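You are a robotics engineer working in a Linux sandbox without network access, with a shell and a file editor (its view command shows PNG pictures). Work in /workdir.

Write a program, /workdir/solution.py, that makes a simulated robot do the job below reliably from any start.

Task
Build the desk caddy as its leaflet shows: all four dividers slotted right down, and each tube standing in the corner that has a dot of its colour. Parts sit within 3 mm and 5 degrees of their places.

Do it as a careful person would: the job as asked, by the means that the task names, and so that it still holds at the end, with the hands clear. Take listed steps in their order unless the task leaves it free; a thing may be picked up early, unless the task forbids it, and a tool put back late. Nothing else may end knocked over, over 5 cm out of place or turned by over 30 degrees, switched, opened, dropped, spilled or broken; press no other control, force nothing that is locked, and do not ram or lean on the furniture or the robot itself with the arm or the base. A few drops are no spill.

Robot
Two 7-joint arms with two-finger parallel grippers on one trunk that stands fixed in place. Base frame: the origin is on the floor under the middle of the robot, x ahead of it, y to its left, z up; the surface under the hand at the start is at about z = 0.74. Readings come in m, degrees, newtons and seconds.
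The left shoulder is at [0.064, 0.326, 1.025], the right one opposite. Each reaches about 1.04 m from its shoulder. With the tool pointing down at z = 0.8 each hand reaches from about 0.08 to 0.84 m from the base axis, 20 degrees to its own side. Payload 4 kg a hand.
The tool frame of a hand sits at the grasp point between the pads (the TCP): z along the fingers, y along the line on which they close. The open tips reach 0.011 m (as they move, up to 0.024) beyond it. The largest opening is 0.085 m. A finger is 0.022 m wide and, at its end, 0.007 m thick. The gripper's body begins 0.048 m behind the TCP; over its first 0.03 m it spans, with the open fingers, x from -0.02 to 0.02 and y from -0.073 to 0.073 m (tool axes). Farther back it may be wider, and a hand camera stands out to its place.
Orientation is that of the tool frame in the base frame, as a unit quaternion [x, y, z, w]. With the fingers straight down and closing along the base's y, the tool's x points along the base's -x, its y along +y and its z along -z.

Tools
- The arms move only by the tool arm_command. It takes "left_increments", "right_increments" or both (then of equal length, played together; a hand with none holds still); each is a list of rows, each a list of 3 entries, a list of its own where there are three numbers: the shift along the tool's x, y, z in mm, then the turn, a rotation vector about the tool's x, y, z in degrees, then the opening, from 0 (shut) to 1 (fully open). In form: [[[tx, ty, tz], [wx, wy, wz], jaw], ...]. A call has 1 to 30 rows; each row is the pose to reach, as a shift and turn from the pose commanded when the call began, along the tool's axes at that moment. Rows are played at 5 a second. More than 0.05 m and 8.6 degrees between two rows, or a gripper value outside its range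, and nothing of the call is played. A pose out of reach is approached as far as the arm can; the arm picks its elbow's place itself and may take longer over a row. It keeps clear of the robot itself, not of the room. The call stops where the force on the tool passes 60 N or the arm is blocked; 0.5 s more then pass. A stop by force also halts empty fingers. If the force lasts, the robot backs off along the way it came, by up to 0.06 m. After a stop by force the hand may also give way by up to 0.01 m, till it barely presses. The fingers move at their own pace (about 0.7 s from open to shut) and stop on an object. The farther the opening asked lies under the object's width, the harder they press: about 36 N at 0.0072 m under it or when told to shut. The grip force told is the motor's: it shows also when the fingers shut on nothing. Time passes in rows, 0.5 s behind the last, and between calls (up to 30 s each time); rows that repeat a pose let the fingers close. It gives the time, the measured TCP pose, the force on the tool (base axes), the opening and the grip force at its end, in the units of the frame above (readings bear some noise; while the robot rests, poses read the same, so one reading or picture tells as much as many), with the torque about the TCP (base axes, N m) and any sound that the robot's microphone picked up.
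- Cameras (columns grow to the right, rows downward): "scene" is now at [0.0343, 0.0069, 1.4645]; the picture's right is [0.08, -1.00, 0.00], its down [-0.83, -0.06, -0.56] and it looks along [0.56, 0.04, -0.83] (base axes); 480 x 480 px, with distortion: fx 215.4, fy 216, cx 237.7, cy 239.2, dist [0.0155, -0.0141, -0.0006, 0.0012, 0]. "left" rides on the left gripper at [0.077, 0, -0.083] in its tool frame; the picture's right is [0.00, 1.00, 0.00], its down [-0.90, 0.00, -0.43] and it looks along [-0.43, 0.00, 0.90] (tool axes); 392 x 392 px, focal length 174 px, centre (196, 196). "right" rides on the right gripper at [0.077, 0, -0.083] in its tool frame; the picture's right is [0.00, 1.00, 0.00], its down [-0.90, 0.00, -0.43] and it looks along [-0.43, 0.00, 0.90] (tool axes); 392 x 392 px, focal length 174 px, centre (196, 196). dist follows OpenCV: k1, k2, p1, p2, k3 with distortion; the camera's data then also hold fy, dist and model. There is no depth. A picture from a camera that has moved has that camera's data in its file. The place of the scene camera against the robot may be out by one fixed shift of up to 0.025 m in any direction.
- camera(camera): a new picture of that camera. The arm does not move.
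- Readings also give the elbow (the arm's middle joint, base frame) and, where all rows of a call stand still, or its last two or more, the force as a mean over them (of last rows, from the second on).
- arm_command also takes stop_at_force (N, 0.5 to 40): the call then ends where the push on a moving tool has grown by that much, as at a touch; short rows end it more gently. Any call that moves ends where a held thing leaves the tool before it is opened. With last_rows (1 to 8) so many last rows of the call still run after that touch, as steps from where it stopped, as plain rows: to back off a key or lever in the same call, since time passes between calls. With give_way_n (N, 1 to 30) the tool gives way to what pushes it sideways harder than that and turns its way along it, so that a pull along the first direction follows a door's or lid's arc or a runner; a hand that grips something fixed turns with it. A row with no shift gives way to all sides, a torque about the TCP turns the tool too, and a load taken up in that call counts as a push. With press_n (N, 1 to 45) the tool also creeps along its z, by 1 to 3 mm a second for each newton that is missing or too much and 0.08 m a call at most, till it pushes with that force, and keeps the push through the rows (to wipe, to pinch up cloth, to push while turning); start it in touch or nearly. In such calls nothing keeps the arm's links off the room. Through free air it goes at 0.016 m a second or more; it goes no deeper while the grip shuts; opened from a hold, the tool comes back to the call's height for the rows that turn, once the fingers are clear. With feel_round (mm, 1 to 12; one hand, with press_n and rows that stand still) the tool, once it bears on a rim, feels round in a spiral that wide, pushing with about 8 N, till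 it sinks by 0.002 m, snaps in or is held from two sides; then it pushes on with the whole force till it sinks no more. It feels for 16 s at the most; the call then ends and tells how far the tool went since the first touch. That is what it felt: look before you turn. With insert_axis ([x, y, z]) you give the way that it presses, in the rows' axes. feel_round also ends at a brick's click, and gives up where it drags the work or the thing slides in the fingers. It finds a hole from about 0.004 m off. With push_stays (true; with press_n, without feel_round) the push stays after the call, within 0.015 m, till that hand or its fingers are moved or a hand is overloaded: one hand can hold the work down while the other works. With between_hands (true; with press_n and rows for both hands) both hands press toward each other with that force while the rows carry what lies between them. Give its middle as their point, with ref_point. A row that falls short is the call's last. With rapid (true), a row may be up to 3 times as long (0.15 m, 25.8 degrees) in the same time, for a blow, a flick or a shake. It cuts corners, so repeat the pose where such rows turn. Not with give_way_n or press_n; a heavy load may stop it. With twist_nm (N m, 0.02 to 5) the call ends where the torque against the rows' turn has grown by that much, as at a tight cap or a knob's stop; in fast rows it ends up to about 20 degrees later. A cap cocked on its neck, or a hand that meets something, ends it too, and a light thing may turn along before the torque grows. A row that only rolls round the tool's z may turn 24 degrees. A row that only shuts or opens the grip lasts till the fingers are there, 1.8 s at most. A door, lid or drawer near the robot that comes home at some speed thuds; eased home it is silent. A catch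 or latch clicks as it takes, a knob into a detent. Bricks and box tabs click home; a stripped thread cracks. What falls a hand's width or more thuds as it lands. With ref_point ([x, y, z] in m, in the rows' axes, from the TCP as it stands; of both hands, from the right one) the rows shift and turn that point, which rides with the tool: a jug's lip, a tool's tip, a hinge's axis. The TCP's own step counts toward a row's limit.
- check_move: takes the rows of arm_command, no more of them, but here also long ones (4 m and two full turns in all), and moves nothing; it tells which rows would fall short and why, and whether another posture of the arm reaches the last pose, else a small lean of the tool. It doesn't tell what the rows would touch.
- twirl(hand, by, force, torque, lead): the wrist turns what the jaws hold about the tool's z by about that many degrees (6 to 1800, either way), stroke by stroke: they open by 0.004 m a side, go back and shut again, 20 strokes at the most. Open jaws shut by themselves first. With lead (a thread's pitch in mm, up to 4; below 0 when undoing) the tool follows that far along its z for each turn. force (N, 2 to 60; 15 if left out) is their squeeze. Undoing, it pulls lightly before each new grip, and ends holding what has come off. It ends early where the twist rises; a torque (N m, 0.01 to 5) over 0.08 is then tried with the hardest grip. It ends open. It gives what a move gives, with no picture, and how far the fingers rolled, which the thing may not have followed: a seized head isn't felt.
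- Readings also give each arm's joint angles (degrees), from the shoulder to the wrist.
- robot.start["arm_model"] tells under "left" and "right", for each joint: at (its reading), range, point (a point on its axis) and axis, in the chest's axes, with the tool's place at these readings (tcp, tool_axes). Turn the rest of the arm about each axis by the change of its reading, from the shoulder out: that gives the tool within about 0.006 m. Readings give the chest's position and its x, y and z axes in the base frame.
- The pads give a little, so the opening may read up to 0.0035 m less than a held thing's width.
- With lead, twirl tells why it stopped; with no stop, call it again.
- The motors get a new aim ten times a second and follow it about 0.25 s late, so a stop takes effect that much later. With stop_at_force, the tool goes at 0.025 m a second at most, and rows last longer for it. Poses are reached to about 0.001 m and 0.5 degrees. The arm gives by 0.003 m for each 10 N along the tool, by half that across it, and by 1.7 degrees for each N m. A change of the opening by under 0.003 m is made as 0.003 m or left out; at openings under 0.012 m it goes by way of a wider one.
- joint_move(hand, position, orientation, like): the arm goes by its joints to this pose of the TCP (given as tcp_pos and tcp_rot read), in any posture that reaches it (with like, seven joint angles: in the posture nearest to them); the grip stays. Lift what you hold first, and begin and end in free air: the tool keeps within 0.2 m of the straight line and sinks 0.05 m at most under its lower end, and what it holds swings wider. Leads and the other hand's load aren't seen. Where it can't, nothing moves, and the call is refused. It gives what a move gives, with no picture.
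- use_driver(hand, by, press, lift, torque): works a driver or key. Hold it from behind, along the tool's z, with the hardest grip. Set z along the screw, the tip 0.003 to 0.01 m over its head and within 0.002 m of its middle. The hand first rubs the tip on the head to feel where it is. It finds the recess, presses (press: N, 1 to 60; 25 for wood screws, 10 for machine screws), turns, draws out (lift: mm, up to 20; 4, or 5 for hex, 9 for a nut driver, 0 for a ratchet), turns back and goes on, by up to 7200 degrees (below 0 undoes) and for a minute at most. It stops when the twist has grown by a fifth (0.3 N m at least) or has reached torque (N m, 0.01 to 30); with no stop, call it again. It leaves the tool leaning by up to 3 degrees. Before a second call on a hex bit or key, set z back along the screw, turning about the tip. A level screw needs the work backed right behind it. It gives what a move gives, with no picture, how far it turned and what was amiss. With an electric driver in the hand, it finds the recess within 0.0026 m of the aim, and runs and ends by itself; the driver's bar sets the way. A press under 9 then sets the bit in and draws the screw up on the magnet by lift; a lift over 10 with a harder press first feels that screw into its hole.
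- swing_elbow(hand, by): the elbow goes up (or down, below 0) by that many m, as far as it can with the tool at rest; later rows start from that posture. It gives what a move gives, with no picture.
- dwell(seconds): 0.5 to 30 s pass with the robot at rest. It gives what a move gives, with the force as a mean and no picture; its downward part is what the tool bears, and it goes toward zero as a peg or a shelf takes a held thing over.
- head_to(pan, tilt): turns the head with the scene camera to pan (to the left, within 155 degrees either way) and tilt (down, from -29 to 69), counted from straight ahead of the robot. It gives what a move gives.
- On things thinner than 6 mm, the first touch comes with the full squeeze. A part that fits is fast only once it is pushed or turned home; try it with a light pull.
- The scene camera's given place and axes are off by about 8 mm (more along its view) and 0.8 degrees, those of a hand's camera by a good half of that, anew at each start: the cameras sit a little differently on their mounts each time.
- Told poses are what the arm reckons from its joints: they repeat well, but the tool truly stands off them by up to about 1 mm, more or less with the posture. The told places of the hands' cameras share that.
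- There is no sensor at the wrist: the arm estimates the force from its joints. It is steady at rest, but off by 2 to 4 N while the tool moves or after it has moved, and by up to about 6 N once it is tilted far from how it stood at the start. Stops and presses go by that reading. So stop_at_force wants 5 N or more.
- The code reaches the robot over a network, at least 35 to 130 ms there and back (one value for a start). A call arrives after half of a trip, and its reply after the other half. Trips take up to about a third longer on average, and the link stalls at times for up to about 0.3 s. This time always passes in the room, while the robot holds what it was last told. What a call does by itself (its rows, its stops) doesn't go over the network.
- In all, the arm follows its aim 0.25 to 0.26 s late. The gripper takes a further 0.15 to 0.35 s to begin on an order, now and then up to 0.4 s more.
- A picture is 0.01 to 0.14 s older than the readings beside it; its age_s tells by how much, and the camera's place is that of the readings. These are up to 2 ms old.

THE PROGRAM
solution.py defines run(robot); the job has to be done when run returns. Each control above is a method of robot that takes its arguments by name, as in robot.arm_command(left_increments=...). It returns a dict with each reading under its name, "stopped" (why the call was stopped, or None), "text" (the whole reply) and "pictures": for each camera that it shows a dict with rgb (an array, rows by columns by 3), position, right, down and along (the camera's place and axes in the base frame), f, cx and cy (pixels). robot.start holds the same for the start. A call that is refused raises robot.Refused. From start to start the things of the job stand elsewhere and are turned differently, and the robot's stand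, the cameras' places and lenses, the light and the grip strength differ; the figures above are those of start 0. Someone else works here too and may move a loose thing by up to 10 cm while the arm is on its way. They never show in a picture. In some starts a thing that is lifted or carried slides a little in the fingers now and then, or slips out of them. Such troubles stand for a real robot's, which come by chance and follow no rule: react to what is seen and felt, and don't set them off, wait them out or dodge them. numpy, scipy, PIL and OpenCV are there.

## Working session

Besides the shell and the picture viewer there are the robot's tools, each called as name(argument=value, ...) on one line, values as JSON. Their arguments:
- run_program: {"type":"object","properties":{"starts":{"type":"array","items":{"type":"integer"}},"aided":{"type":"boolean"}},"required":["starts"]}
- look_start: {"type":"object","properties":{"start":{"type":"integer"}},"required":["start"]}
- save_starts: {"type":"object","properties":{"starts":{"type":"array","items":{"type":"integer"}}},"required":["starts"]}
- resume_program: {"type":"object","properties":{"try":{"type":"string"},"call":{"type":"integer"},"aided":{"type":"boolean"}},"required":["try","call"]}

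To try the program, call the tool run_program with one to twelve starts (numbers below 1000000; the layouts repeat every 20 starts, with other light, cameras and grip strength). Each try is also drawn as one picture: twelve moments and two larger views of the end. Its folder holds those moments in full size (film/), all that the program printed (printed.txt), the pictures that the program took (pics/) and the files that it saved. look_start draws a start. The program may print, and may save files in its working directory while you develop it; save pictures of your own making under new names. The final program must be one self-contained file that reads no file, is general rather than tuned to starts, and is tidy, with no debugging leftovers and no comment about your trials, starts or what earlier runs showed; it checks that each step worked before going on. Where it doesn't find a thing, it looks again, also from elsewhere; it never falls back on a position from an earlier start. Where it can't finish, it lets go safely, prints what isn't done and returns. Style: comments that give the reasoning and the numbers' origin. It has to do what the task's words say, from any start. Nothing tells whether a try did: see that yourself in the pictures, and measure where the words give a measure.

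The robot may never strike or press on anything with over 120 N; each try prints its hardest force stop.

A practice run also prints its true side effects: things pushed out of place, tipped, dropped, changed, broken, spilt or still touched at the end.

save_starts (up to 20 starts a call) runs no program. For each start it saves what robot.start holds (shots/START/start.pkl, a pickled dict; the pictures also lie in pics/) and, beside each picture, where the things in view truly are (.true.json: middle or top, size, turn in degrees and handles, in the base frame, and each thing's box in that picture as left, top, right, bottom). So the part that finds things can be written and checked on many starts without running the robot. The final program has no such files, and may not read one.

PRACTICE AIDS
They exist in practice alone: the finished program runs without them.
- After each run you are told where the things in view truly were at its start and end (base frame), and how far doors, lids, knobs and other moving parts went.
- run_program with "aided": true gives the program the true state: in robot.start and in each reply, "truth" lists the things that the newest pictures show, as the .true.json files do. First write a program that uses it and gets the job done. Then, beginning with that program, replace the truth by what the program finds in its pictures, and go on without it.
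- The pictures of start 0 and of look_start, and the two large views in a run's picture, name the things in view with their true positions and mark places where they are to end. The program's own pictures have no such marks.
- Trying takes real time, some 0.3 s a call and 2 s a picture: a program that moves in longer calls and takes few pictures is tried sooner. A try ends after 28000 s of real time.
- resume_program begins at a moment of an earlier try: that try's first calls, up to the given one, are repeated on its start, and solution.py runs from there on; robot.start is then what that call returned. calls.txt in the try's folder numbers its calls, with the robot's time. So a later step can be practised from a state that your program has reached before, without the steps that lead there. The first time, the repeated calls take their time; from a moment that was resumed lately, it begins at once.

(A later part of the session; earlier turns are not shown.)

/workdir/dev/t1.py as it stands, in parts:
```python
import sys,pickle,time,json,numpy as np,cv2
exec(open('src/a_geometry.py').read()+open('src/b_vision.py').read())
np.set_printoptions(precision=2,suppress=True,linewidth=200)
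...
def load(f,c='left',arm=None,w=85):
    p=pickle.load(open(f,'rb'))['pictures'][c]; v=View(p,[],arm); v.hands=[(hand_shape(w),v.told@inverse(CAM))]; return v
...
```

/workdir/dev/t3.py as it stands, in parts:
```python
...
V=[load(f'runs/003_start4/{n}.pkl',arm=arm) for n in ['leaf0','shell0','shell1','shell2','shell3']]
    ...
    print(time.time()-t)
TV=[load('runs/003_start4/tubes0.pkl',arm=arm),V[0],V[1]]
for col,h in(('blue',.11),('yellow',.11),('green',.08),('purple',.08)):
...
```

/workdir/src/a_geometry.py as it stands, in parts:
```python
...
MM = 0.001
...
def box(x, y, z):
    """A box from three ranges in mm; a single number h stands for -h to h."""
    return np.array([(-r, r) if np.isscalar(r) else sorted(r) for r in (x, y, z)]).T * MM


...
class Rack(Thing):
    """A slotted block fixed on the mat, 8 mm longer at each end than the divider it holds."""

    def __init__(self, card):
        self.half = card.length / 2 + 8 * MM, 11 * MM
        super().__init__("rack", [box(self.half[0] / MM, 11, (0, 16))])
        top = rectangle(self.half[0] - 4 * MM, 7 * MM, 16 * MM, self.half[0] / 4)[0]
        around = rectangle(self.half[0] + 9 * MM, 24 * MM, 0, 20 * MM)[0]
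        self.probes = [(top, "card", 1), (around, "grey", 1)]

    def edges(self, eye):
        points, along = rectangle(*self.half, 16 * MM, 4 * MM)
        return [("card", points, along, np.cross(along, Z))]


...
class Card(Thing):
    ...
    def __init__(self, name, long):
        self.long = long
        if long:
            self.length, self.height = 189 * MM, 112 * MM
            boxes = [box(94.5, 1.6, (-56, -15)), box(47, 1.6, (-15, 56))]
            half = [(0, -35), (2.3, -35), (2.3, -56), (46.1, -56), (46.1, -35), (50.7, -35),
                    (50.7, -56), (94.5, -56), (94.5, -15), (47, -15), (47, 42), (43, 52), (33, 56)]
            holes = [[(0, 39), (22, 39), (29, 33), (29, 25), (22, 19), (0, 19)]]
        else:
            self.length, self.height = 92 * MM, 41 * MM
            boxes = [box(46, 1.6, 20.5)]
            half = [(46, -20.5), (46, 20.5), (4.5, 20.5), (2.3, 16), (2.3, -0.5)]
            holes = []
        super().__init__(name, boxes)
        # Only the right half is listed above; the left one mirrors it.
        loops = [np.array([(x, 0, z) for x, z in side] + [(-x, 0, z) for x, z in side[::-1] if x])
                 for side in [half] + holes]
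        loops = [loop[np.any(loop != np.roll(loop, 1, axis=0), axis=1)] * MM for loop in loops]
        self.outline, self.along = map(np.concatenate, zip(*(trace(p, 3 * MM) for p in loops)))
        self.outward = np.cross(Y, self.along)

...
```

View /tmp/a.png

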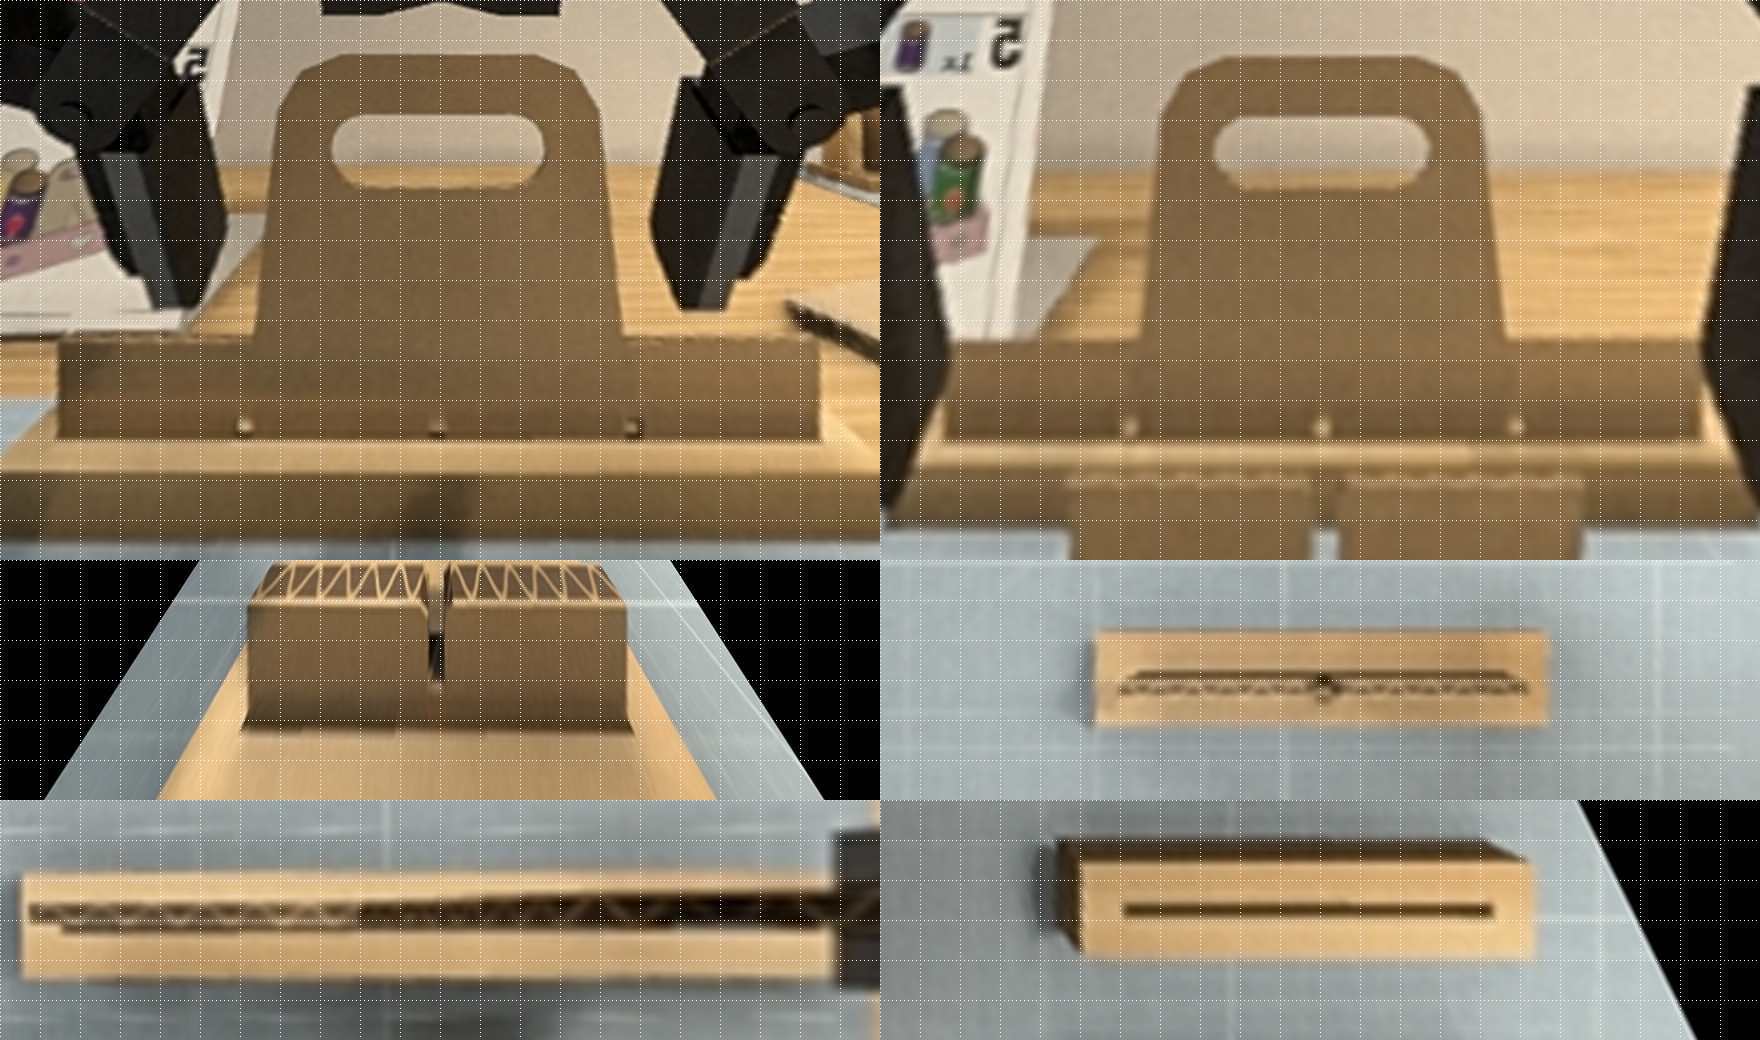

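View /tmp/b.png

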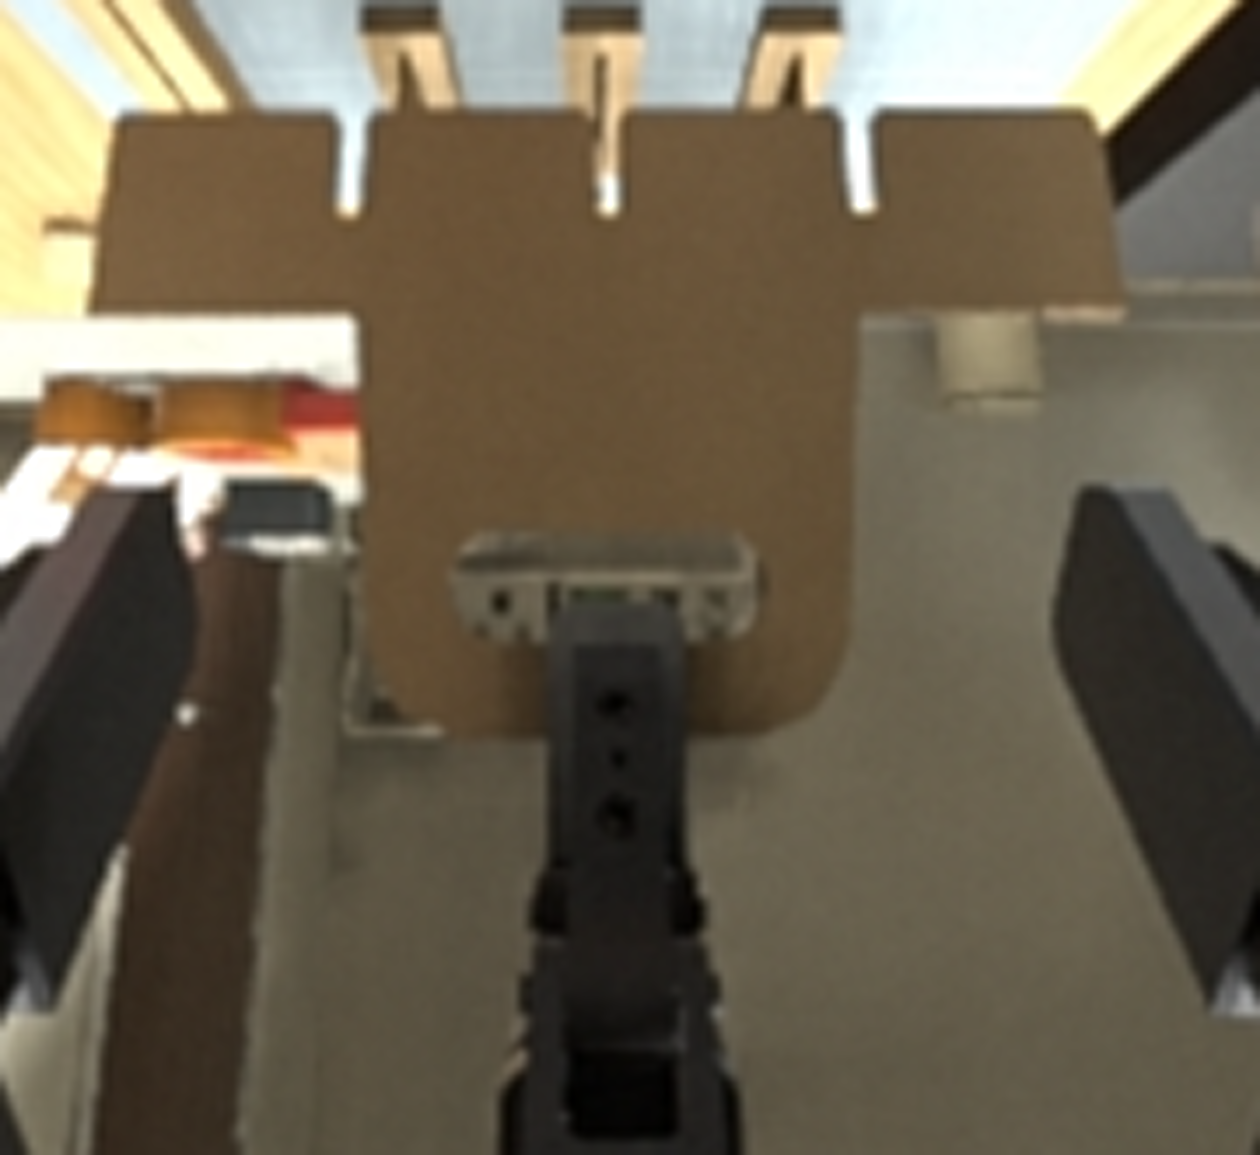

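```bash
cd /workdir && python3 - <<'E'
import re
s=open('src/a_geometry.py').read()
a=s.index("            half = [(0, -35)"); b=s.index("        else:\n            self.length, self.height = 92")
s=s[:a]+'''            half = [(1.8, -35), (3.2, -56), (45.2, -56), (46.6, -35), (50.2, -35), (51.6, -56),
                    (94.5, -56), (94.5, -15), (46, -15), (40, 42), (34.5, 52), (25, 56)]
            holes = [[(18, 41), (24, 38.5), (26.6, 32), (24, 25.5), (18, 23)]]
'''+s[b:]
s=s.replace("half = [(46, -20.5), (46, 20.5), (4.5, 20.5), (2.3, 16), (2.3, -0.5)]","half = [(46, -20.5), (46, 20.5), (4, 20.5), (2, 18), (1.8, -0.5)]")
s=s.replace('''        loops = [np.array([(x, 0, z) for x, z in side] + [(-x, 0, z) for x, z in side[::-1] if x])
                 for side in [half] + holes]
        loops = [loop[np.any(loop != np.roll(loop, 1, axis=0), axis=1)] * MM for loop in loops]
''','''        loops = [np.array([(x, 0, z) for x, z in side] + [(-x, 0, z) for x, z in side[::-1]]) * MM
                 for side in [half] + holes]
''')
s=s.replace("box(47, 1.6, (-15, 56))","box(43, 1.6, (-15, 56))")
s=s.replace("8 mm longer at each end","10.5 mm longer at each end").replace("card.length / 2 + 8 * MM, 11 * MM","card.length / 2 + 10.5 * MM, 12 * MM").replace("self.half[0] / MM, 11,","self.half[0] / MM, 12,")
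open('src/a_geometry.py','w').write(s)
s=open('dev/t3.py').read().replace("TV=[load('runs/003_start4/tubes0.pkl',arm=arm),V[0],V[1]]","TV=[load('runs/003_start4/tubes0.pkl','right'),load('runs/005_start4/a4.pkl','right'),V[0],V[1]]")
open('dev/t3.py','w').write(s)
E
python3 dev/t3.py
```

```text
[457.13 -51.94 749.     0.     0.    -0.87] 0.7400133438377113
[453.32 -54.95 749.     0.01  -0.     0.29] [-1.19 -3.14 -1.95  0.37  0.41 -0.28] 0.9494056057226561 1043 0.8598263263702393
[453.39 -54.97 748.96   0.01  -0.     0.37] 1.0 234
[453.15 -55.   748.94   0.01  -0.     0.25] 0.8732233719577627 234
[453.41 -54.91 749.01   0.01  -0.     0.27] 0.9288661588269619 201
[453.31 -54.99 748.9    0.01  -0.     0.27] 1.0 234
[453.33 -54.75 749.04   0.01  -0.     0.3 ] 0.9063014003502301 163
[537.79 207.78 749.     0.     0.    90.56] 0.71 [537.22 205.47 748.72   0.     0.    90.32] 0.66 [536.12 205.27 804.64  -1.4   -1.53  90.26] 0.87 686
[403.97 240.54 749.     0.     0.    90.51] 0.69 [401.15 239.99 748.77   0.     0.    90.05] 0.31 [401.43 239.35 803.75   1.5    1.87  91.36] 0.21 676
[344.48 240.48 749.     0.     0.    89.27] 0.69 [343.44 239.72 748.74   0.     0.    89.75] 0.27 [342.83 239.06 804.87  -1.69  -1.57  89.57] 0.15 520
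6.9894726276397705
[404.84 204.33 749.     0.     0.    90.24] 0.85 [401.22 205.47 748.59   0.     0.    90.15] 0.54 [402.1  204.97 766.92   1.62   1.77  90.22] 0.87 287
[344.09 205.81 749.     0.     0.    90.79] 0.84 [343.07 205.27 748.5    0.     0.    90.23] 0.61 [342.57 204.52 768.37   0.24  -0.03  90.2 ] 0.95 176
[464.   204.34 749.     0.     0.    90.69] 0.75 [461.21 205.71 748.74   0.     0.    91.12] 0.38 [462.66 204.98 769.4   -0.55  -0.2   90.13] 0.88 266
[442.38   2.63 749.     0.     0.   132.75] 0.73 [443.03  -0.91 749.01   0.     0.   134.74] 0.08 [444.91  -0.21 769.68   0.71   0.67 135.9 ] 0.19 166
[481.07 -10.45 749.     0.     0.    60.78] 0.69 [479.52 -10.93 748.99   0.     0.    60.77] 0.11 [480.38 -11.38 769.53   0.14   0.08  60.86] 0.16 166
5.445847749710083
blue [ 521.04 -224.24  789.77   -4.31   -4.88    2.93] 0.71 [ 521.62 -227.61  802.93   -3.28   -1.47    2.84] 0.43 320 0.9
blue [ 535.92 -220.84  781.93  -28.62   88.95   17.93] 0.56 [ 541.45 -218.7   774.66  -22.98   84.02   14.6 ] 0.13 303 0.9
yellow [ 555.44 -373.14  802.77   -1.94   -4.58   -9.78] 0.74 [ 555.36 -372.57  808.37   -0.03   -3.87   -9.72] 0.41 331 0.7
yellow [ 582.08 -374.6   769.57    0.81  102.47   -4.94] 0.54 [ 584.   -377.9   770.08    5.44  106.15  -10.49] 0.14 350 0.8
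green [ 406.79 -412.64  782.92   -3.74    2.15   -7.16] 0.49 [ 407.08 -420.2   787.05  -15.47   -2.84   -6.74] 0.31 75 0.7
green [ 420.18 -432.91  759.8   -93.     34.83   83.45] 0.39 [ 416.43 -434.86  758.5   -93.24   34.55   83.7 ] 0.13 166 0.8
purple [ 406.95 -274.43  753.81    1.43   83.7    19.74] 0.31 [ 404.59 -271.96  761.52    4.83   79.71   17.08] 0.03 240 0.7
purple [ 429.08 -273.02  760.3   -13.12   88.19   16.08] 0.28 [ 433.38 -269.3   760.22  -13.89   91.25   16.06] 0.04 259 0.8
```

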